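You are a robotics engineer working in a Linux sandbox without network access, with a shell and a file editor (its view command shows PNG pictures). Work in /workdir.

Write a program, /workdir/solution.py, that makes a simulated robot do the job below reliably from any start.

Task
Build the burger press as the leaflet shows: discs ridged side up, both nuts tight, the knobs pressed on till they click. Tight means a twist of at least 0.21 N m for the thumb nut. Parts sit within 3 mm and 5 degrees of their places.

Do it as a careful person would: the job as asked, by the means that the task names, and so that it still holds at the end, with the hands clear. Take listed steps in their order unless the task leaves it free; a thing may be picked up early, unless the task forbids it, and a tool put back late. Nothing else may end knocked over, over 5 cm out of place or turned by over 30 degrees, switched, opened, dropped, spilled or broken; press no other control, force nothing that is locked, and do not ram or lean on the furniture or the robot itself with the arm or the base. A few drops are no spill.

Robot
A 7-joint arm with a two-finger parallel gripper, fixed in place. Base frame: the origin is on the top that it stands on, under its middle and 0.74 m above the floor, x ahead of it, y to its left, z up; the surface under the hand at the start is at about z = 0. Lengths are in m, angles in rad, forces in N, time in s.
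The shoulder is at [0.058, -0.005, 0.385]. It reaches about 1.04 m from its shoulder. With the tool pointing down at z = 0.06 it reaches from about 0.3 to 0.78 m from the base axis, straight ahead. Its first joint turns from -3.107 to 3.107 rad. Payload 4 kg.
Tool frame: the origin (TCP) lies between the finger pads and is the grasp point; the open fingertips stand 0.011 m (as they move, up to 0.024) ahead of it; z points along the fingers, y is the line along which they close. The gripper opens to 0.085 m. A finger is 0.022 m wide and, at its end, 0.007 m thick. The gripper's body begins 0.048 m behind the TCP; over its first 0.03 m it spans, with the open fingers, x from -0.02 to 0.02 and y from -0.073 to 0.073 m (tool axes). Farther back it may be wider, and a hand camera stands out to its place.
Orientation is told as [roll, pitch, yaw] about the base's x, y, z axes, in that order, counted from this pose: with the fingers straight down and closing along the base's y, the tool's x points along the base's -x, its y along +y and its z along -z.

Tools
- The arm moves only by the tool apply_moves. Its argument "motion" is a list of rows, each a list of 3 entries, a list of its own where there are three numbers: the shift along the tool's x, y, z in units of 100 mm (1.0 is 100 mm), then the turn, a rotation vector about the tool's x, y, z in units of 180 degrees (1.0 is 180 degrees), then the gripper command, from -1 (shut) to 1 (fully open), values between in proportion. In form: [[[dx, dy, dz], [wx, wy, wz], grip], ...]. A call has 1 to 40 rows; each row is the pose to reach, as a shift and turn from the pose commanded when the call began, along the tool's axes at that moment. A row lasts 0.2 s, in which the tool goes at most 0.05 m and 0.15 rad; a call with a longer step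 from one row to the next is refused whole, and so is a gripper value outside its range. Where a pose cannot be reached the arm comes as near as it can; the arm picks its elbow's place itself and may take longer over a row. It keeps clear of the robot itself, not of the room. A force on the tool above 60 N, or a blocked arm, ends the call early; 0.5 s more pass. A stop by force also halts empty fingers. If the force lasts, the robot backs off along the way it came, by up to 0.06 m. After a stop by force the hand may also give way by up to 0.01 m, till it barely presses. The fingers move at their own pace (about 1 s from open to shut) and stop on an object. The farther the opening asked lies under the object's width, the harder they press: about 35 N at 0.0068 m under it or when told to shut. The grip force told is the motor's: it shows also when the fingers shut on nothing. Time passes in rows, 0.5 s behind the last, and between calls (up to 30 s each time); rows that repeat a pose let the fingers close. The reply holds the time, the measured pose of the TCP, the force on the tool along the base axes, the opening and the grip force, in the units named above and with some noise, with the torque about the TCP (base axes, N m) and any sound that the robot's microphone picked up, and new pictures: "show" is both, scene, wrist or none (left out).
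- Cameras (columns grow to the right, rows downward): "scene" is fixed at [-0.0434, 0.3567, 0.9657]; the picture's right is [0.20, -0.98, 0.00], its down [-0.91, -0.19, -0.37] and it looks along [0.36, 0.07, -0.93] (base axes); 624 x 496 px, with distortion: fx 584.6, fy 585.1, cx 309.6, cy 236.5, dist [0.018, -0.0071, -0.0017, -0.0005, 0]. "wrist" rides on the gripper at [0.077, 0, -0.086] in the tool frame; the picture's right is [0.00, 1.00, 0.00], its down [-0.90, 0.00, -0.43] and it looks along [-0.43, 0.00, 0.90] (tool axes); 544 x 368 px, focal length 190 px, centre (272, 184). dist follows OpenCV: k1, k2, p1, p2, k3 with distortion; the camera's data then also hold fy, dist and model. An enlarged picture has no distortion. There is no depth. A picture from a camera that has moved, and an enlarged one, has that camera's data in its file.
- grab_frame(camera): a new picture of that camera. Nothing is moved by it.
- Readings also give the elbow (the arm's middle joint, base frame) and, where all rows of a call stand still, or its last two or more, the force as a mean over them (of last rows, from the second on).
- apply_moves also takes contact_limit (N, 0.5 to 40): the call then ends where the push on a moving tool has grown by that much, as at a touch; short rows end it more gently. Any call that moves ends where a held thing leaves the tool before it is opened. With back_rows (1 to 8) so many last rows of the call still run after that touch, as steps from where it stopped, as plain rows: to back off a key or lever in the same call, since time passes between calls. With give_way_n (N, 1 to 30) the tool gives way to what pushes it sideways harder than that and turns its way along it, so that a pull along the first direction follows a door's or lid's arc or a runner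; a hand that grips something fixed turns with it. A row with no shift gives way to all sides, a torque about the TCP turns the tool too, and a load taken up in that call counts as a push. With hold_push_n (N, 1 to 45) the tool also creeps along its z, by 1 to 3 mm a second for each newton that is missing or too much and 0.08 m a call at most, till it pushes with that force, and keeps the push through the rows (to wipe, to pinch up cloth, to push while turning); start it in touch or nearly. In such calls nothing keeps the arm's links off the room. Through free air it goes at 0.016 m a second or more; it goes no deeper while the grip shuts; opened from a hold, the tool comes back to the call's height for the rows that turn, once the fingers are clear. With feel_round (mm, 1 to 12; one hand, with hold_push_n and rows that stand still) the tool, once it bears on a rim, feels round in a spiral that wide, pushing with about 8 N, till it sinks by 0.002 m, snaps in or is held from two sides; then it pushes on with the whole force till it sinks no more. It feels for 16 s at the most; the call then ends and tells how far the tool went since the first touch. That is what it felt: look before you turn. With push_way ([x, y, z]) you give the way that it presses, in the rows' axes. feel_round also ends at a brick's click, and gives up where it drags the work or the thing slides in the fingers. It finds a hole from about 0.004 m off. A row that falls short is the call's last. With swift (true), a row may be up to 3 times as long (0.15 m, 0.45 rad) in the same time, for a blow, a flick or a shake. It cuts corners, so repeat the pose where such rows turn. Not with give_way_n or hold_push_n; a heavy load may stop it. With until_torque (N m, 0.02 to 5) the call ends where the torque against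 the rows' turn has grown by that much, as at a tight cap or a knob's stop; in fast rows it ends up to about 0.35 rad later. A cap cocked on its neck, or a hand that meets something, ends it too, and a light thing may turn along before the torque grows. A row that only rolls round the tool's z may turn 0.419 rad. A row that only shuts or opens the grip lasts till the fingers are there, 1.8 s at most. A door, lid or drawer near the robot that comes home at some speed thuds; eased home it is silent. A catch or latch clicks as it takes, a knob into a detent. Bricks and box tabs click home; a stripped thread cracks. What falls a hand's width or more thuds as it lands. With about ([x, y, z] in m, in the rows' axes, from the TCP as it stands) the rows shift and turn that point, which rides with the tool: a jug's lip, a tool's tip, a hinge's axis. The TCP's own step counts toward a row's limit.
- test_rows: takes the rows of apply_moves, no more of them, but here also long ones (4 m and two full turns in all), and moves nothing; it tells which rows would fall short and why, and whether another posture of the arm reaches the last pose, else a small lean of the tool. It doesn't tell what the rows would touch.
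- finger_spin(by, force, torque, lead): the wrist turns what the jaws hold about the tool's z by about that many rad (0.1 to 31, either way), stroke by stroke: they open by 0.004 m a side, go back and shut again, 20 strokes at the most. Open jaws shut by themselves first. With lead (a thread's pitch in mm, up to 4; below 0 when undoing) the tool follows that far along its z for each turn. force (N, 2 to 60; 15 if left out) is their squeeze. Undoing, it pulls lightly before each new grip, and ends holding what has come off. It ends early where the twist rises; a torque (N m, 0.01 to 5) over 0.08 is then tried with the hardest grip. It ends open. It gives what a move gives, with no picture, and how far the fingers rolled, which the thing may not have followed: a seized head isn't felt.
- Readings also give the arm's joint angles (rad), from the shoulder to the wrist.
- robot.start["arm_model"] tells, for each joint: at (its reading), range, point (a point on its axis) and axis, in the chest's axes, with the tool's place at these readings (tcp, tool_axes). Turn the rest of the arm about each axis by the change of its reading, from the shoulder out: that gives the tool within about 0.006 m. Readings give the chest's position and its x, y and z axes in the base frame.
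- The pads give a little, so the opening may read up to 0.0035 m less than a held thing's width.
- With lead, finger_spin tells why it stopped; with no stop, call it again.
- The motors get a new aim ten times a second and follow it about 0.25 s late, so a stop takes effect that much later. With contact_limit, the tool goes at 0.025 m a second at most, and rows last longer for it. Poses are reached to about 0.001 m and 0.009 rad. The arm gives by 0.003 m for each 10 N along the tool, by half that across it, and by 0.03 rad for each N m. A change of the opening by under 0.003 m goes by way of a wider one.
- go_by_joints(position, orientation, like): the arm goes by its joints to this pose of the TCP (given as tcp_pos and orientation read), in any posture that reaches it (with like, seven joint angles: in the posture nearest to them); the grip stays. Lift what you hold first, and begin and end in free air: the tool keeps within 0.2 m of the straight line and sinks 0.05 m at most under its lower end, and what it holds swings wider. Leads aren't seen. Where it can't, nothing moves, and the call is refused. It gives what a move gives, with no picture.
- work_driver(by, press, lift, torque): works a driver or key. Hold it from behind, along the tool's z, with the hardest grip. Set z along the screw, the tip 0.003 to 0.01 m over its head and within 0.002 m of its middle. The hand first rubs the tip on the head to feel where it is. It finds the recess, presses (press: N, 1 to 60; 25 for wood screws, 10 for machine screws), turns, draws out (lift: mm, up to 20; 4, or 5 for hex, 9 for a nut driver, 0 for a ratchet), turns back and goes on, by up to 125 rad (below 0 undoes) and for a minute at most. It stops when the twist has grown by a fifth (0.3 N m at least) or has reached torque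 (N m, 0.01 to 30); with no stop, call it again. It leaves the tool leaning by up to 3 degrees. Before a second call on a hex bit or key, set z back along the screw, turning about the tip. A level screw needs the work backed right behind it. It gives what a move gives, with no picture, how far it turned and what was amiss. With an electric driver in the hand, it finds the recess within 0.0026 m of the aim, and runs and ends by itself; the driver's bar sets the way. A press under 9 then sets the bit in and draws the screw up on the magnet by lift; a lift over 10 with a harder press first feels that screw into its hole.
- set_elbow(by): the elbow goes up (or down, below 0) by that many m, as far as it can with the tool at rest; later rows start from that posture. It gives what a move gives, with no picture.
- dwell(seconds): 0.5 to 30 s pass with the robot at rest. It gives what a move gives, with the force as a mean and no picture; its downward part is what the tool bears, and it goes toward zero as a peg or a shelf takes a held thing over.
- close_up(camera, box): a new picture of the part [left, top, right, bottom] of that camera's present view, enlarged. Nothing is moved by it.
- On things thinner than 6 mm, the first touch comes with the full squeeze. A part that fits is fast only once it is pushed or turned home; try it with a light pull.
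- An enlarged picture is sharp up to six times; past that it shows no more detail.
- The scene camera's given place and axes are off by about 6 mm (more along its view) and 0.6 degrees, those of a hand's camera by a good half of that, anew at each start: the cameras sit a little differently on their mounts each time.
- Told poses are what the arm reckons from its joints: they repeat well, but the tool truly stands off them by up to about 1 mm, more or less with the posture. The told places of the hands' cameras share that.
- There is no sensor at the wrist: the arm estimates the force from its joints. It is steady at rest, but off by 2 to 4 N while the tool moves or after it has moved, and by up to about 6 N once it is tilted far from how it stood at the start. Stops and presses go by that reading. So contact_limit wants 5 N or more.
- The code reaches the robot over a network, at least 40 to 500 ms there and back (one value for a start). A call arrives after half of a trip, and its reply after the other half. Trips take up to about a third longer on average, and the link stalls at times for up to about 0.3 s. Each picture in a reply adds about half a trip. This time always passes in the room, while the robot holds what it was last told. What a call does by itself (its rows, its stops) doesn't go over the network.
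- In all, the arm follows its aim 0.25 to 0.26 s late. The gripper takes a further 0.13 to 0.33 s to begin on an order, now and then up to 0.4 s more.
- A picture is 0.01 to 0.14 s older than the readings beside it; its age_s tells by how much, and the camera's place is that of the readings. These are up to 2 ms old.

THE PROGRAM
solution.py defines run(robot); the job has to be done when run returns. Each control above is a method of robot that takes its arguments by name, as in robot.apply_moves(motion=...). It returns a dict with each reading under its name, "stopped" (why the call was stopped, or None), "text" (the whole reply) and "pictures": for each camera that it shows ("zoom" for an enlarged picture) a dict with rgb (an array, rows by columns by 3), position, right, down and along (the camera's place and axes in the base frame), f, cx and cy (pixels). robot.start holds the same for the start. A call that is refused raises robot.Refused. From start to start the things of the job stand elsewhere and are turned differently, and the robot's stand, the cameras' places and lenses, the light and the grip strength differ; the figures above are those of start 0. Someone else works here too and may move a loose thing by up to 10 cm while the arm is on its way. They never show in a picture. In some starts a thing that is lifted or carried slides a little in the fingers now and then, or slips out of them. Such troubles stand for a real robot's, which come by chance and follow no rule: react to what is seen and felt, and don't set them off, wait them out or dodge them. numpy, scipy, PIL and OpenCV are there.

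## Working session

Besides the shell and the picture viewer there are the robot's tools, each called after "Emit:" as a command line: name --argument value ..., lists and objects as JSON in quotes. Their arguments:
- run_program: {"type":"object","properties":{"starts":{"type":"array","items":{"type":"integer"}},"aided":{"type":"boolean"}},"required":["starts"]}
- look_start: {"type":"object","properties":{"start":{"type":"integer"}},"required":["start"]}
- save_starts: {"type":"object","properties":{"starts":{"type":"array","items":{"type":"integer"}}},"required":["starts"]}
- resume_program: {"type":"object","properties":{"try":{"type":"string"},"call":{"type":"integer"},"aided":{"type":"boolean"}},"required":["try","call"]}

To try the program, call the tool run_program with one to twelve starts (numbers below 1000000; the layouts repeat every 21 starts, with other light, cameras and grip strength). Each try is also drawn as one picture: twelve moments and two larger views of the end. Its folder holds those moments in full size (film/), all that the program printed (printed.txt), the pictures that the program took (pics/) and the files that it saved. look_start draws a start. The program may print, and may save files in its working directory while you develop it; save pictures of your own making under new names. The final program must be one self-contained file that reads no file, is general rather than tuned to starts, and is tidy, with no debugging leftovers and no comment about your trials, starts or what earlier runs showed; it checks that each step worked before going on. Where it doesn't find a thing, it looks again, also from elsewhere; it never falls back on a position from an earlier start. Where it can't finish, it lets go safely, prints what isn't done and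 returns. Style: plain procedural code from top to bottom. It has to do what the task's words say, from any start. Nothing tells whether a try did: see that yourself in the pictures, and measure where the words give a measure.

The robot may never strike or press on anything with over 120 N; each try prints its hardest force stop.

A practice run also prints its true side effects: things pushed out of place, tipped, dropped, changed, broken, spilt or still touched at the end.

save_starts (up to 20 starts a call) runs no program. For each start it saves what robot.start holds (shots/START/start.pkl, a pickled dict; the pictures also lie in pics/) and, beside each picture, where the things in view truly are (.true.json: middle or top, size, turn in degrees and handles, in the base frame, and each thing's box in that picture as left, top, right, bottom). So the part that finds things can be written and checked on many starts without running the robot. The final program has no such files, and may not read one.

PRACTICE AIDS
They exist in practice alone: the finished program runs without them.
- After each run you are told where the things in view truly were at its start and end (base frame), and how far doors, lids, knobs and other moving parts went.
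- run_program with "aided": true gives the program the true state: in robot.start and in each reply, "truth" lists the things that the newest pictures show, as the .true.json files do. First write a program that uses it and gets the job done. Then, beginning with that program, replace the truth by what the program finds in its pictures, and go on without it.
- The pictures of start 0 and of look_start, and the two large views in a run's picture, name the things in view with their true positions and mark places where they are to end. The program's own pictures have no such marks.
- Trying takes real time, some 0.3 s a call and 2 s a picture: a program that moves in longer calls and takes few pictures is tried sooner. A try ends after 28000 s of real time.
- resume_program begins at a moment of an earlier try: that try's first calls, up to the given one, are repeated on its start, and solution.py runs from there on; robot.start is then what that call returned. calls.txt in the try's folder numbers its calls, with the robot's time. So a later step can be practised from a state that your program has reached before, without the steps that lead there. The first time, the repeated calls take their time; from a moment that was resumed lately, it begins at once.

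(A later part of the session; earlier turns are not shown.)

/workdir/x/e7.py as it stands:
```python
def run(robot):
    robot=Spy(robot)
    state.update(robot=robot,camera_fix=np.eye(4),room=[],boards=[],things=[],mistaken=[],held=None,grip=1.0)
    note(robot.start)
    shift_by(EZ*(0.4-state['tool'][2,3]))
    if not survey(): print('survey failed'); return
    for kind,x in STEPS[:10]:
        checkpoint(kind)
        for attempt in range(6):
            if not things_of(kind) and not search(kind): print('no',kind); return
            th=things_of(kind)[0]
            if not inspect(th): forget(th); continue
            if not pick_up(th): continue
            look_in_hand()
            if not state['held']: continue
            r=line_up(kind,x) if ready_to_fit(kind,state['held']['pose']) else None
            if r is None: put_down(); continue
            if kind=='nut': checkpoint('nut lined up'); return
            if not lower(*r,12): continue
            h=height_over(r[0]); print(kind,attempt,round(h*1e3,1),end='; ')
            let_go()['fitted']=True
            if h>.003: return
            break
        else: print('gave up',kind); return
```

```bash
cd /workdir && wc -l src/*.py x/dbg.py x/e7.py
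```

```text
  104 src/p1_shapes.py
  198 src/p2_fit.py
  343 src/p3_motion.py
  299 src/p4_find.py
  146 src/p5_look.py
  219 src/p6_hand.py
   96 src/p7_build.py
   57 x/dbg.py
   24 x/e7.py
 1486 total
```

```bash
cd /workdir && cat src/p1_shapes.py src/p2_fit.py
```

```text
"""Builds the burger press: discs, rings, punches, sleeves, bridge, thumb nuts, knobs."""
from itertools import combinations

import cv2
import numpy as np
from scipy.optimize import least_squares
from scipy.spatial.transform import Rotation

MM = 0.001
EX, EY, EZ = np.eye(3)

# ---------------------------------------------------------------------------
# The parts. A profile is a list of (radius, height) in mm, turned about z.
# ---------------------------------------------------------------------------
PROFILES = {
    "disc": [(0, 5), (9.5, 5), (9.5, 0), (26.5, 0), (26.5, 10), (24.6, 12.3), (0, 12.3)],
    "ring": [(27.1, 1.5), (27.9, 0), (29.5, 0), (29.5, 36), (27.9, 36), (27.1, 34.5), (27.1, 1.5)],
    "punch": [(0, 0), (24.5, 0), (26.5, 2), (26.5, 12), (6, 12), (6, 86.5), (4.5, 88), (4, 88), (4, 98.8),
              (2.8, 100), (0, 100)],
    "sleeve": [(5.4, 1.5), (6.9, 0), (11, 0), (11, 48), (6.9, 48), (5.4, 46.5), (5.4, 1.5)],
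    "nut": [(4.6, 1.6), (5.3, 0), (9, 0), (9, 5), (14.5, 5), (14.5, 18), (5.3, 18), (4.6, 16.4), (4.6, 1.6)],
    "knob": [(0, 12.3), (4.2, 12.3), (4.2, 1.5), (5.7, 0), (10, 0), (10, 12), (17, 15), (17, 25), (12, 30), (0, 30)],
    "rod": [(6, 74), (6, 86.5), (4.5, 88), (4, 88), (4, 98.8), (2.8, 100), (0, 100)],
    "post": [(4.8, 77), (4, 78), (4, 100.3), (3, 102), (0, 102)],
    "boss": [(8.8, 20), (8.8, 22.5), (7.1, 25), (0, 25)],
}
PROFILES = {name: np.array(points) * MM for name, points in PROFILES.items()}
COUNTS = {"disc": 2, "ring": 2, "punch": 2, "sleeve": 2, "bridge": 1, "nut": 2, "knob": 2}
MOULD_X, POST_X, POST_TOP = 41 * MM, 100 * MM, 102 * MM
BOXES = {"base": (239, 99, 19.5), "bridge": (231.7, 33.7, 12), "dark board": (190, 270, 8),
         "pale board": (260, 260, 8), "rib": (8, 60, 10), "leaflet": (420, 324, 1)}
BOXES = {name: np.array(size) * MM for name, size in BOXES.items()}
RIBS = np.array([(-70, 90, 8), (70, 90, 8)]) * MM
BASE_PINS = [("post", -POST_X), ("boss", -MOULD_X), ("boss", MOULD_X), ("post", POST_X)]
BRIDGE_HOLES = [(-POST_X, 5.5 * MM), (-MOULD_X, 6.8 * MM), (MOULD_X, 6.8 * MM), (POST_X, 5.5 * MM)]

# ---------------------------------------------------------------------------
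# The robot
# ---------------------------------------------------------------------------
SHOULDER = np.array([0.06, 0.0, 0.385])
UPPER_ARM, FOREARM, HAND = 0.4208, 0.3144, 0.3095
PICTURE, FOCUS = np.array([544, 368]), 190.2
MOUNT = np.array([[0, -0.902585, -0.430511, 0.077], [1, 0, 0, 0], [0, -0.430511, 0.902585, -0.086], [0, 0, 0, 1]])
FULL_OPEN = 0.085

# What is known about the robot and the table; run() fills it.
state = {}


# ---------------------------------------------------------------------------
# Geometry. A pose is a 4 x 4 matrix.
# ---------------------------------------------------------------------------
def norm(v):
    return np.linalg.norm(v, axis=-1)


def unit(v):
    return v / np.maximum(norm(v), 1e-12)[..., None]


def turn(vector):
    return Rotation.from_rotvec(vector).as_matrix()


def turn_vector(matrix):
    return Rotation.from_matrix(matrix[:3, :3]).as_rotvec()


def angle_between(a, b):
    return np.arctan2(norm(np.cross(a, b)), a @ b)


def swing(a, b):
    """The shortest turn from direction a to direction b."""
    axis = np.cross(a, b)
    return turn(unit(axis if norm(axis) > 1e-9 else EX) * angle_between(a, b))


def heading(angle):
    return np.array([np.cos(angle), np.sin(angle), 0.0])


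def wrap(angle):
    return (angle + np.pi) % (2 * np.pi) - np.pi


def pose_of(position, axes=np.eye(3)):
    pose = np.eye(4)
    pose[:3, :3], pose[:3, 3] = axes, position
    return pose


def shifted(pose, shift):
    return pose_of(pose[:3, 3] + shift, pose[:3, :3])


def place(pose, points):
    return np.asarray(points) @ pose[:3, :3].T + pose[:3, 3]


def local(pose, points):
    return (np.asarray(points) - pose[:3, 3]) @ pose[:3, :3]


# ---------------------------------------------------------------------------
# Fitting a part's edges to pictures
# ---------------------------------------------------------------------------
def make_view(picture):
    """A picture with its camera, and a pyramid of it for edge searches."""
    axes = Rotation.from_matrix(np.column_stack([picture[k] for k in ("right", "down", "along")])).as_matrix()
    rgb = np.ascontiguousarray(picture["rgb"], dtype=np.uint8)
    levels = [cv2.GaussianBlur(24 * np.sqrt(rgb.astype(np.float32) + 16), (0, 0), 0.7)]
    for _ in range(3):
        levels.append(cv2.pyrDown(levels[-1]))
    grain = [np.median(norm(level[2::3, ::3] - level[:-2:3, ::3])) / 2 for level in levels]
    return {"rgb": rgb, "levels": levels, "grain": grain, "told": pose_of(picture["position"], axes),
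            "f": picture["f"], "centre": np.array([picture["cx"], picture["cy"]]) - 0.5, "opening": None}


def camera_of(view):
    return view["told"] @ state["camera_fix"]


def project(view, points):
    seen = local(camera_of(view), points)
    return view["centre"] + view["f"] * seen[..., :2] / np.maximum(seen[..., 2:], 1e-3)


def in_sight(view, points, margin=3):
    """Which points lie inside the picture and not behind the fingers."""
    pixels = project(view, points)
    size = np.array(view["rgb"].shape[1::-1])
    good = np.all((pixels > margin) & (pixels < size - 1 - margin), axis=-1)
    if view["opening"] is None:
        return good
    mount = MOUNT @ state["camera_fix"]
    eye = mount[:3, 3]
    ray = place(mount, local(camera_of(view), points)) - eye
    ray[np.abs(ray) < 1e-9] = 1e-9
    half, tip = view["opening"] / 2 + MM, fingertip(view["opening"]) + MM
    for side in (-1, 1):
        for x, y, z in ((0.012, 0.012, tip), (0.02, 0.03, tip - 0.036)):
            a = (np.array([-x, side * half, -0.08]) - eye) / ray
            b = (np.array([x, side * (half + y), z]) - eye) / ray
            enter, leave = np.minimum(a, b).max(-1), np.maximum(a, b).min(-1)
            good &= ~((enter < leave) & (enter < 1) & (leave > 0))
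    return good


def circle_edge(radius, height, spacing):
    count = int(np.clip(2 * np.pi * radius / spacing, 14, 70))
    angles = (np.arange(count) + 0.5) * 2 * np.pi / count
    c, s = np.cos(angles), np.sin(angles)
    return np.column_stack([radius * c, radius * s, np.full(count, height), -s, c, 0 * c])


def line_edge(a, b, spacing):
    count = max(1, int(norm(b - a) / spacing))
    points = a + np.outer((np.arange(count) + 0.5) / count, b - a)
    return np.hstack([points, np.tile(unit(b - a), (count, 1))])


def hidden_by(profile, points, eye):
    """Which points the turned body hides from the eye."""
    ray = unit(eye - points)
    rise = np.where(np.abs(ray[:, 2:]) < 1e-3, 1e-3, ray[:, 2:])
    slope = (ray[:, :2] / rise)[:, None]
    (r, z), (dr, dz) = profile[:-1].T, np.diff(profile, axis=0).T
    start = points[:, None, :2] + slope * (z - points[:, 2:])[..., None]
    step = slope * dz[:, None]
    a = (step ** 2).sum(-1) - dr ** 2 + 1e-18
    b = (start * step).sum(-1) - r * dr
    root = b * b - a * ((start ** 2).sum(-1) - r ** 2)
    hidden = np.zeros(len(points), bool)
    for sign in (-1, 1):
        s = (sign * np.sqrt(np.abs(root)) - b) / a
        ahead = (z + s * dz - points[:, 2:]) / rise
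        hidden |= ((root > 0) & (s > 0) & (s < 1) & (ahead > 0.5 * MM)).any(1)
    return hidden


def turned_edges(profile, eye, spacing):
    """Visible creases and outlines of a turned body, as rows of point and tangent."""
    edges = [circle_edge(r, z, spacing) for r, z in np.unique(profile, axis=0) if r > 0]
    bearing, distance = np.arctan2(eye[1], eye[0]), norm(eye[:2])
    for (r, low), (r_next, high) in zip(profile[:-1], profile[1:]):
        if r == r_next and high - low > 3 * MM and distance > r + 0.15 * abs(eye[2]):
            for sign in (-1, 1):
                foot = r * heading(bearing + sign * np.arccos(r / distance))
                edges.append(line_edge(foot + low * EZ, foot + high * EZ, spacing * norm(eye) / distance))
    edges = np.vstack(edges)
    return edges[~hidden_by(profile, edges[:, :3], eye)]


def box_edges(size, eye, spacing):
    """Visible edges of a box that stands on the origin."""
    middle, axes, edges = EZ * size[2] / 2, np.diag(size / 2), []
    for i, j, k in ((0, 1, 2), (1, 2, 0), (2, 0, 1)):
        for a in (-1, 1):
            for b in (-1, 1):
                if a * (eye - middle)[j] > size[j] / 2 or b * (eye - middle)[k] > size[k] / 2:
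                    centre = middle + a * axes[j] + b * axes[k]
                    edges.append(line_edge(centre - axes[i], centre + axes[i], spacing))
    return np.vstack(edges)


def model_edges(kind, eye):
    """The edges of a part that show from the eye, in the part's own axes."""
    if kind in PROFILES:
        return turned_edges(PROFILES[kind], eye, PROFILES[kind][:, 0].max() / 12 + 0.6 * MM)
    along, size = np.eye(6)[0], BOXES[kind]
    edges = [box_edges(size, eye, size.sum() / 55)]
    if kind == "bridge":
        edges += [circle_edge(r, size[2] * (eye[2] > 0), 1.6 * MM) + x * along for x, r in BRIDGE_HOLES]
    if kind == "base":
        edges += [turned_edges(PROFILES[name], eye - x * EX, 1.5 * MM) + x * along for name, x in BASE_PINS]
    return np.vstack(edges)


def edge_matches(kind, pose, view, reach):
    """For each model point in sight, the picture's strongest edges across it within reach."""
    camera = camera_of(view)
    edges = model_edges(kind, local(pose, camera[:3, 3]))
    points, tangents = place(pose, edges[:, :3]), edges[:, 3:] @ pose[:3, :3].T
    good = in_sight(view, points)
    if good.sum() < max(12, 0.2 * len(good)):
        return None
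    points, tangents = points[good], tangents[good]
    pixels = project(view, points)
    along = unit(project(view, points + 1e-4 * tangents) - pixels)
    across = along[:, ::-1] * [-1, 1]
    span = reach * view["f"] / np.median(local(camera, points)[:, 2])
    level = int(np.clip(np.ceil(np.log2(span / 10)), 0, 3))
    half = int(np.clip(span / 2 ** level, 3, 16)) + 2
    steps = np.arange(-half, half + 1)
    grid = pixels[:, None] / 2 ** level + steps[:, None] * across[:, None]
    lines = [cv2.remap(view["levels"][level], (grid + k * along[:, None]).astype(np.float32), None,
                       cv2.INTER_LINEAR, borderMode=cv2.BORDER_REPLICATE) for k in (-1.2, 0, 1.2)]
    mean = sum(lines) / 3
    slope = norm(mean[:, 2:] - mean[:, :-2]) / 2
    left, top, right = slope[:, :-2], slope[:, 1:-1], slope[:, 2:]
    clean = np.maximum(top - norm(lines[2] - lines[0])[:, 2:-2] / 2, 0) * ((top > left) & (top >= right))
    floor = 1.0 + 1.2 * view["grain"][level]
    strength = clean ** 2 / (clean ** 2 + floor ** 2) * (0.75 + 0.25 * np.minimum(clean / 15, 1))
    offset = steps[2:-2] + np.clip(0.5 * (right - left) / np.maximum(2 * top - left - right, 1e-6), -0.5, 0.5)
    best = np.argsort(-strength, axis=1)[:, :4]
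    pull = np.column_stack([((project(view, points + 1e-5 * axis) - pixels) * across).sum(1) for axis in np.eye(3)])
    return {"points": points, "pull": pull * 1e5 / 2 ** level, "share": good.mean(),
            "offset": np.take_along_axis(offset, best, 1), "strength": np.take_along_axis(strength, best, 1)}


def edge_scores(kind, pose, views):
    """Per picture, the share of the model's edges that it bears out; nan where the part is out of sight."""
    scores = []
    for view in views:
        found = edge_matches(kind, pose, view, MM)
        if found is None:
            scores.append(np.nan)
            continue
        blur = max(0.8, 0.25 * MM * np.median(norm(found["pull"])))
        scores.append((found["strength"] * np.exp(-0.5 * (found["offset"] / blur) ** 2)).max(1).mean())
    return np.array(scores)


def freedom(shift, tilt, axes=np.eye(3)):
    """How far a fit may shift (m) and turn (rad) along the given axes."""
    basis = np.zeros((6, 6))
    basis[:3, :3], basis[3:, 3:] = axes * shift, axes * tilt
    return basis


def fit(kind, pose, views, basis, reach, tries=24):
    """Moves the pose within the freedom given till the model's edges lie on those of the pictures."""
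    chance = np.random.default_rng(0)
    moved = np.zeros(6)
    for stage, reach in enumerate((reach, max(reach / 2.5, MM), MM, 0.7 * MM)):
        found = [m for m in (edge_matches(kind, pose, view, reach) for view in views) if m]
        if not found:
            break
        points, pull, offset, strength = (np.vstack([m[key] for m in found])
                                          for key in ("points", "pull", "offset", "strength"))
        middle = points.mean(0)
        lever = np.hstack([pull, np.cross(points - middle, pull)]) @ basis
        squares = (lever[:, :, None] * lever[:, None]).reshape(-1, 36)
        guesses = chance.normal(size=(tries if stage < 2 else 1, 6)) * (0.7, 0.3, 0, 0)[stage]
        guesses[0] = 0
        for blur in (2.5, 2, 1.6, 1.3, 1, 0.8, 0.8) if stage < 2 else (1.2, 1, 0.8):
            miss = offset.T[:, None] - guesses @ lever.T
            weight = strength.T[:, None] / (1 + 0.25 * (miss / blur) ** 2) ** 3
            nearest = weight.argmax(0)[None]
            miss, weight = np.take_along_axis(miss, nearest, 0)[0], weight.max(0)
            stiff = 2 * blur ** 2
            left = (weight @ squares).reshape(-1, 6, 6) + stiff * np.eye(6)
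            right = (weight * miss) @ lever - stiff * (guesses + moved)
            guesses = guesses + np.linalg.solve(left, right[..., None])[..., 0]
        best = guesses[np.argmax(weight.sum(1) - 0.5 * ((guesses + moved) ** 2).sum(1))]
        moved += best
        shift, spin = np.split(basis @ best, 2)
        pose = pose_of(middle + shift, turn(spin)) @ shifted(pose, -middle)
    return pose
```

```bash
cd /workdir && cat src/p3_motion.py
```

```text
# ---------------------------------------------------------------------------
# Reach and free room
# ---------------------------------------------------------------------------
def fingertip(opening):
    """How far the fingertips stand ahead of the TCP."""
    link = 0.057
    return 0.024 - link + np.sqrt(link ** 2 - (opening / 2 - 0.0062) ** 2)


def hand_balls(opening):
    """The hand as balls (x, y, z, radius) in the tool's axes; the fingertips' corners come first."""
    tip, half = fingertip(opening), opening / 2
    balls = [(x, side * (half + y), tip - back, 0) for back in (0, 0.011, 0.022, 0.034)
             for side in (-1, 1) for x in (-0.011, 0, 0.011) for y in (0, 0.0075 + back / 4)]
    for side in (-1, 1):
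        root, knuckle = np.array([half + 0.016, tip - 0.048]), np.array([0.04 + 0.52 * half, -0.07])
        for y, z in np.linspace(root, knuckle, 4):
            balls += [(x, side * y, z, 0.012) for x in (-0.008, 0.008)]
        balls += [(0, side * 0.045, -0.085, 0.018), (0.064, side * 0.03, -0.153, 0.018)]
        balls += [(-0.05, side * 0.012, z, 0.015) for z in (-0.096, -0.113)]
    balls += [(0.08, 0, -0.099, 0.022), (0.064, 0, -0.153, 0.018), (0, 0, -0.09, 0.04), (0, 0, -0.12, 0.04)]
    balls += [(0, 0, z, 0.048) for z in (-0.16, -0.2, -0.24, -0.28)] + [(0, 0, -HAND, 0.065)]
    return np.array(balls)


def part_points(kind):
    """Points that span a part, in its own axes."""
    if kind in BOXES:
        return BOXES[kind] * [(x, y, z) for x in np.linspace(-0.5, 0.5, 17) for y in (-0.5, 0.5) for z in (0, 1)]
    return np.array([r * heading(a) + z * EZ for r, z in PROFILES[kind] for a in np.arange(12) * np.pi / 6])


def part_height(kind):
    return BOXES[kind][2] if kind in BOXES else PROFILES[kind][:, 1].max()


def part_middle(kind, pose):
    return place(pose, EZ * part_height(kind) / 2)


def solids_of(kind, pose):
    """Solids round a part: (pose, three half sizes) is a box, (pose, radius and half height) a cylinder."""
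    height = part_height(kind)
    half = BOXES[kind] / 2 if kind in BOXES else [PROFILES[kind][:, 0].max(), height / 2]
    solids = [(EZ * height / 2, half)]
    if kind == "punch":
        solids = [(EZ * height / 2, [0.007, height / 2]), (EZ * 0.006, [half[0], 0.006])]
    if kind == "base":
        solids += [([x, 0, POST_TOP / 2], [0.006, POST_TOP / 2]) for x in (-POST_X, POST_X)]
    if kind == "pale board":
        solids += [(foot + EZ * BOXES["rib"] / 2, BOXES["rib"] / 2) for foot in RIBS]
    return [(pose @ pose_of(middle), np.array(half)) for middle, half in solids]


def robot_solids():
    """The robot's own foot, plate, column and mast."""
    return [(pose_of([0, 0, 0]), np.array([0.109, 0.043])),
            (pose_of([0, 0, 0.05]), np.array([0.09, 0.03])),
            (pose_of([0.01, 0.0415, 0.0815]), np.array([0.11, 0.175, 0.015])),
            (pose_of([0.06, 0, 0.27]), np.array([0.052, 0.175])),
            (pose_of([-0.054, 0.19, 0.5]), np.array([0.045, 0.41]))]


def obstacles(without=()):
    """Everything known but the table top, the boards and the things named."""
    solids = robot_solids() + state["room"]
    for thing in state["things"]:
        if not any(thing is other for other in without):
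            solids += solids_of(thing["kind"], thing["pose"])
    return solids


def distance_to(solids, points):
    """The distance of each point from the nearest solid; below zero inside one."""
    flat = points.reshape(-1, 3)
    nearest = np.full(len(flat), 1.0)
    for pose, half in solids:
        x, y, z = np.abs(local(pose, flat)).T
        over = np.array([x, y, z] if len(half) == 3 else [np.hypot(x, y), z]) - half[:, None]
        outside = np.sqrt((np.maximum(over, 0) ** 2).sum(0))
        nearest = np.minimum(nearest, outside + np.minimum(over.max(0), 0))
    return nearest.reshape(points.shape[:-1])


def carried_balls():
    """The hand as it now is, with what it holds."""
    balls = hand_balls(state["opening"])
    if state["held"] is None:
        return balls
    points = place(state["held"]["pose"], part_points(state["held"]["kind"]))
    return np.vstack([balls, np.column_stack([points, np.zeros(len(points))])])


def spread(poses, balls):
    poses = np.asarray(poses)
    return balls[:, :3] @ poses[:, :3, :3].transpose(0, 2, 1) + poses[:, None, :3, 3]


def clearance(poses, balls, solids):
    return (distance_to(solids, spread(poses, balls)) - balls[:, 3]).min(1)


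def lowest(poses, balls):
    """How near the balls come to the table and the boards."""
    points = spread(poses, balls)
    return (np.minimum(points[..., 2], distance_to(state["boards"], points)) - balls[:, 3]).min(1)


def wrist_of(poses):
    """Where the wrist is, seen from the shoulder."""
    return poses[..., :3, 3] - HAND * poses[..., :3, 2] - SHOULDER


def in_reach(poses, slack=0.0):
    """Which poses the elbow and the wrist's bend allow."""
    poses = np.asarray(poses)
    wrist = wrist_of(poses)
    span, way = norm(wrist), unit(wrist)
    cosine = np.clip((span ** 2 + FOREARM ** 2 - UPPER_ARM ** 2) / (2 * span * FOREARM), -1, 1)[..., None]
    forearm = cosine * way - np.sqrt(1 - cosine ** 2) * unit(EZ - way * way[..., 2:])
    bend = np.arccos(np.clip((forearm * poses[..., :3, 2]).sum(-1), -1, 1))
    return ((span > 0.265 - slack) & (span < 0.716 + slack) & (bend < 1.9 + 8 * slack)
            & (norm(wrist[..., :2]) > 0.16 - slack))


def bearing_and_twist(pose):
    """Which way the arm points, and how far the hand is turned from having its camera outward."""
    wrist = wrist_of(pose)
    x, z = pose[..., :3, 0], pose[..., :3, 2]
    level = x + z * (x[..., 2:] / (1 - z[..., 2:]))
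    bearing = np.arctan2(wrist[..., 1], wrist[..., 0])
    return bearing, wrap(np.arctan2(level[..., 1], level[..., 0]) - bearing)


def hand_axes(yaw, pointing=-EZ):
    """Tool axes with the camera on the side of yaw and the fingers along pointing."""
    return swing(-EZ, pointing) @ np.column_stack([heading(yaw), heading(yaw - np.pi / 2), -EZ])


def leaning(bearing, angle):
    return np.sin(angle) * heading(bearing) - np.cos(angle) * EZ


def sweep(start, goal):
    """Poses from start to goal that keep the wrist within its reach and its turning range."""
    (bearing_a, twist_a), (bearing_b, twist_b) = bearing_and_twist(start), bearing_and_twist(goal)
    wound = state["joints"][4] + state["joints"][6]
    if abs(twist_a) > 2.5:
        twist_a = wound + wrap(twist_a - wound)
    yaw_a, yaw_b = bearing_a + twist_a, bearing_b + twist_b
    count = int(max(norm(goal[:3, 3] - start[:3, 3]) / 0.025, abs(yaw_b - yaw_a) / 0.15,
                    angle_between(start[:3, 2], goal[:3, 2]) / 0.1)) + 2
    spans = norm(wrist_of(np.array([start, goal])))
    near, far = min(0.285, spans.min()), max(0.7, spans.max())
    poses = []
    for s in np.linspace(0, 1, count):
        blend = (1 - s) * start + s * goal
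        pose = pose_of(blend[:3, 3], hand_axes(yaw_a + s * (yaw_b - yaw_a), unit(blend[:3, 2])))
        wrist = wrist_of(pose)
        out = norm(wrist[:2])
        limits = np.sqrt(np.maximum(np.array([near, far]) ** 2 - wrist[2] ** 2, 0.16 ** 2))
        poses.append(shifted(pose, unit(wrist * [1, 1, 0]) * (np.clip(out, *limits) - out)))
    return poses


def find_route(goal):
    """The lowest clear way to a pose, or None."""
    start, balls, solids = state["tool"], carried_balls(), obstacles()
    for rise in (None, 0, 0.03, 0.06, 0.1, 0.15, 0.2, 0.28):
        corners = [start, goal]
        if rise is not None:
            top = max(start[2, 3], goal[2, 3]) + rise
            corners[1:1] = [shifted(pose, EZ * (top - pose[2, 3])) for pose in corners]
        poses = np.array([start] + [pose for a, b in zip(corners, corners[1:]) for pose in sweep(a, b)[1:]])
        if not in_reach(poses[2:], 0.012).all():
            continue
        room = np.minimum(clearance(poses, balls, solids), lowest(poses, balls) - 0.04)
        needed = np.minimum.reduce([room[end] - 0.003 + 0.2 * norm((poses - poses[end])[:, :2, 3]) for end in (0, -1)])
        if np.all(room >= np.minimum(needed, 0.025)):
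            return list(poses[1:])
    return None


# ---------------------------------------------------------------------------
# Moving
# ---------------------------------------------------------------------------
def note(reply):
    """Keeps the readings of a reply."""
    axes = Rotation.from_euler("xyz", reply["orientation"]).as_matrix() @ np.diag([-1.0, 1.0, -1.0])
    state.update(tool=pose_of(reply["tcp_pos"], axes), opening=reply["width"], joints=reply["joint angles"],
                 force=np.array(reply.get("mean force") or reply["contact_force"]), reply=reply)
    return reply


def rows_to(poses):
    """Rows for poses that follow one another; their turns run on past half a circle."""
    rows, last = [], np.zeros(3)
    for pose in poses:
        step = np.linalg.inv(state["tool"]) @ pose
        short = turn_vector(step)
        last = min((short, short - 2 * np.pi * unit(short)), key=lambda spin: norm(spin - last))
        rows.append([(step[:3, 3] * 10).tolist(), (last / np.pi).tolist(), state["grip"]])
    return rows


def paced(poses, stride):
    """The way through the poses, cut into rows that start and end gently."""
    poses = [state["tool"]] + list(poses)
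    turns = [turn_vector(b[:3, :3] @ a[:3, :3].T) for a, b in zip(poses, poses[1:])]
    shifts = np.diff([pose[:3, 3] for pose in poses], axis=0)
    lengths = np.maximum(np.maximum(norm(shifts) / stride, norm(np.array(turns)) / 0.135), 1e-6)
    ends = np.cumsum(lengths)
    marks = [ends[-1]]
    if ends[-1] > 1:
        marks = list(np.linspace(0.45, ends[-1] - 0.35, int(ends[-1] - 0.8) + 2)) + marks
    rows = []
    for mark in marks:
        i = min(np.searchsorted(ends, mark), len(ends) - 1)
        s = 1 - (ends[i] - mark) / lengths[i]
        rows.append(pose_of(poses[i][:3, 3] + s * shifts[i], turn(s * turns[i]) @ poses[i][:3, :3]))
    return rows


def follow(poses, stride=0.045, **options):
    """Goes through the poses; tells whether the last was reached."""
    rows = paced(poses, stride)
    for first in range(0, len(rows), 40):
        batch = rows[first:first + 40]
        reply = note(state["robot"].apply_moves(motion=rows_to(batch), **options))
        miss = np.linalg.inv(state["tool"]) @ batch[-1]
        if reply["stopped"] or norm(miss[:3, 3]) > 0.006 or norm(turn_vector(miss)) > 0.04:
            return False
    return True


def shift_by(shift, stride=0.045, **options):
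    return follow([shifted(state["tool"], shift)], stride, **options)


def arm_can_follow(poses):
    keep = np.unique(np.linspace(0, len(poses) - 1, min(len(poses), 38)).astype(int).tolist() + [max(len(poses) - 2, 0)])
    return "fall short" not in state["robot"].test_rows(motion=rows_to([poses[i] for i in keep]))["text"]


def travel(goal, then=()):
    """Goes to a pose by a clear way, provided that the arm could go on through the poses of then."""
    route = find_route(goal)
    return route is not None and arm_can_follow(route + list(then)) and follow(route)


def set_opening(opening):
    state["grip"] = float(np.clip(2 * opening / FULL_OPEN - 1, -1, 1))
    note(state["robot"].apply_moves(motion=rows_to([state["tool"]])))


# ---------------------------------------------------------------------------
# Taking pictures
# ---------------------------------------------------------------------------
def wrist_view(picture):
    """A view from the hand's camera, placed by the tool's readings."""
    view = make_view(picture)
    state["tool"] = pose_of(state["tool"][:3, 3], view["told"][:3, :3] @ MOUNT[:3, :3].T)
    view.update(told=state["tool"] @ MOUNT, opening=state["opening"])
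    return view


def close_up(corner, size):
    box = [int(v) for v in (*corner, *(corner + size))]
    return state["robot"].close_up(camera="wrist", box=box)["pictures"]["zoom"]


def snap(points, margin):
    """An enlarged picture that takes in the points, with a margin in metres."""
    seen = local(state["tool"] @ MOUNT @ state["camera_fix"], np.atleast_2d(points))
    scale = FOCUS / np.maximum(seen[:, 2:], 0.03)
    low, high = ((seen[:, :2] - margin) * scale).min(0), ((seen[:, :2] + margin) * scale).max(0)
    size = np.ceil(PICTURE * np.clip(((high - low) / PICTURE).max(), 1 / 6, 1))
    return wrist_view(close_up(np.clip(np.round((PICTURE + low + high - size) / 2), 0, PICTURE - size), size))


def wide_view():
    """All that the hand's camera sees past the fingers, joined from six enlarged pictures."""
    size = PICTURE // 3 + 2
    tiles = [close_up(np.array([left, top]), size) for top in (0, size[1] - 3)
             for left in (0, (PICTURE[0] - size[0]) // 2, PICTURE[0] - size[0])]
    first = tiles[0]
    whole = np.zeros((2 * PICTURE[1] - 16, 3 * PICTURE[0] - 20, 3), np.uint8)
    for tile in tiles:
        k = first["f"] / tile["f"]
        move = np.array([[k, 0, first["cx"] - k * tile["cx"]], [0, k, first["cy"] - k * tile["cy"]]])
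        cv2.warpAffine(np.ascontiguousarray(tile["rgb"], dtype=np.uint8), move, whole.shape[1::-1], whole,
                       cv2.INTER_LINEAR, cv2.BORDER_TRANSPARENT)
    return wrist_view(dict(first, rgb=whole))


def go_to_see(point, distance, earlier=(), without=(), twists=(-1.6, -0.8, 0, 0.8, 1.6)):
    """Takes the camera to a clear view of the point, from another side than the earlier views."""
    bearing = np.arctan2(point[1] - SHOULDER[1], point[0] - SHOULDER[0])
    sides = [(-leaning(bearing + a, slant), k * distance, 2 * abs(slant - 0.5) + 2 * (k - 1))
             for a in np.arange(12) * np.pi / 6 for slant in (0.3, 0.5, 0.7, 0.9) for k in (1, 1.3, 1.7)]
    ways, distances, side_costs = (np.array(column) for column in zip(*sides))
    eyes = point + ways * distances[:, None]
    for view in earlier:
        apart = np.arccos(np.clip(ways @ unit(view["told"][:3, 3] - point), -1, 1))
        side_costs += 8 * np.maximum(0.7 - apart, 0)
    sight_lines = point + ways[:, None] * np.linspace(0.02, distance, 24)[:, None]
    side_costs += 120 * np.maximum(0.02 - distance_to(obstacles(without), sight_lines).min(1), 0)
    poses, costs = [], []
    for lean in (-0.6, -0.3, 0, 0.3, 0.6, 0.9):
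        for twist in twists:
            axes = hand_axes(bearing + twist, leaning(bearing, lean))
            seen = -ways @ axes @ MOUNT[:3, :3]
            across, down = (seen[:, :2] / np.maximum(seen[:, 2:], 0.01)).T
            turning = norm(turn_vector(axes @ state["tool"][:3, :3].T))
            for i in np.flatnonzero((np.abs(across) < 0.7) & (down > -0.55) & (down < 0.02)):
                poses.append(pose_of(eyes[i] - axes @ MOUNT[:3, 3], axes))
                costs.append(side_costs[i] + 0.5 * turning + 0.3 * abs(twist) + 0.5 * abs(lean)
                             + 2 * norm(poses[-1][:3, 3] - state["tool"][:3, 3]))
    poses = np.array(poses)[np.argsort(costs)]
    poses = poses[in_reach(poses, -0.01)][:250]
    if len(poses):
        balls = carried_balls()
        poses = poses[(clearance(poses, balls, obstacles()) > 0.025) & (lowest(poses, balls) > 0.065)]
    return any(travel(pose) for pose in poses[:40:4])


def overview(bearing, lean, out=0.35, height=0.56):
    """A wide view from high above the table, or None if the arm cannot get there."""
    for way in (bearing, 0.9 * bearing, 0.8 * bearing, 0.7 * bearing):
        position = SHOULDER * [1, 1, 0] + out * heading(way) + height * EZ
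        if travel(pose_of(position, hand_axes(bearing, leaning(bearing, lean)))):
            return wide_view()
    return None


def work_bearing():
    """The bearing of the spot that the scene camera looks at."""
    scene = state["robot"].start["pictures"]["scene"]
    eye, along = np.array(scene["position"]), np.array(scene["along"])
    spot = eye - along * eye[2] / along[2] - SHOULDER
    return np.arctan2(spot[1], spot[0])
```

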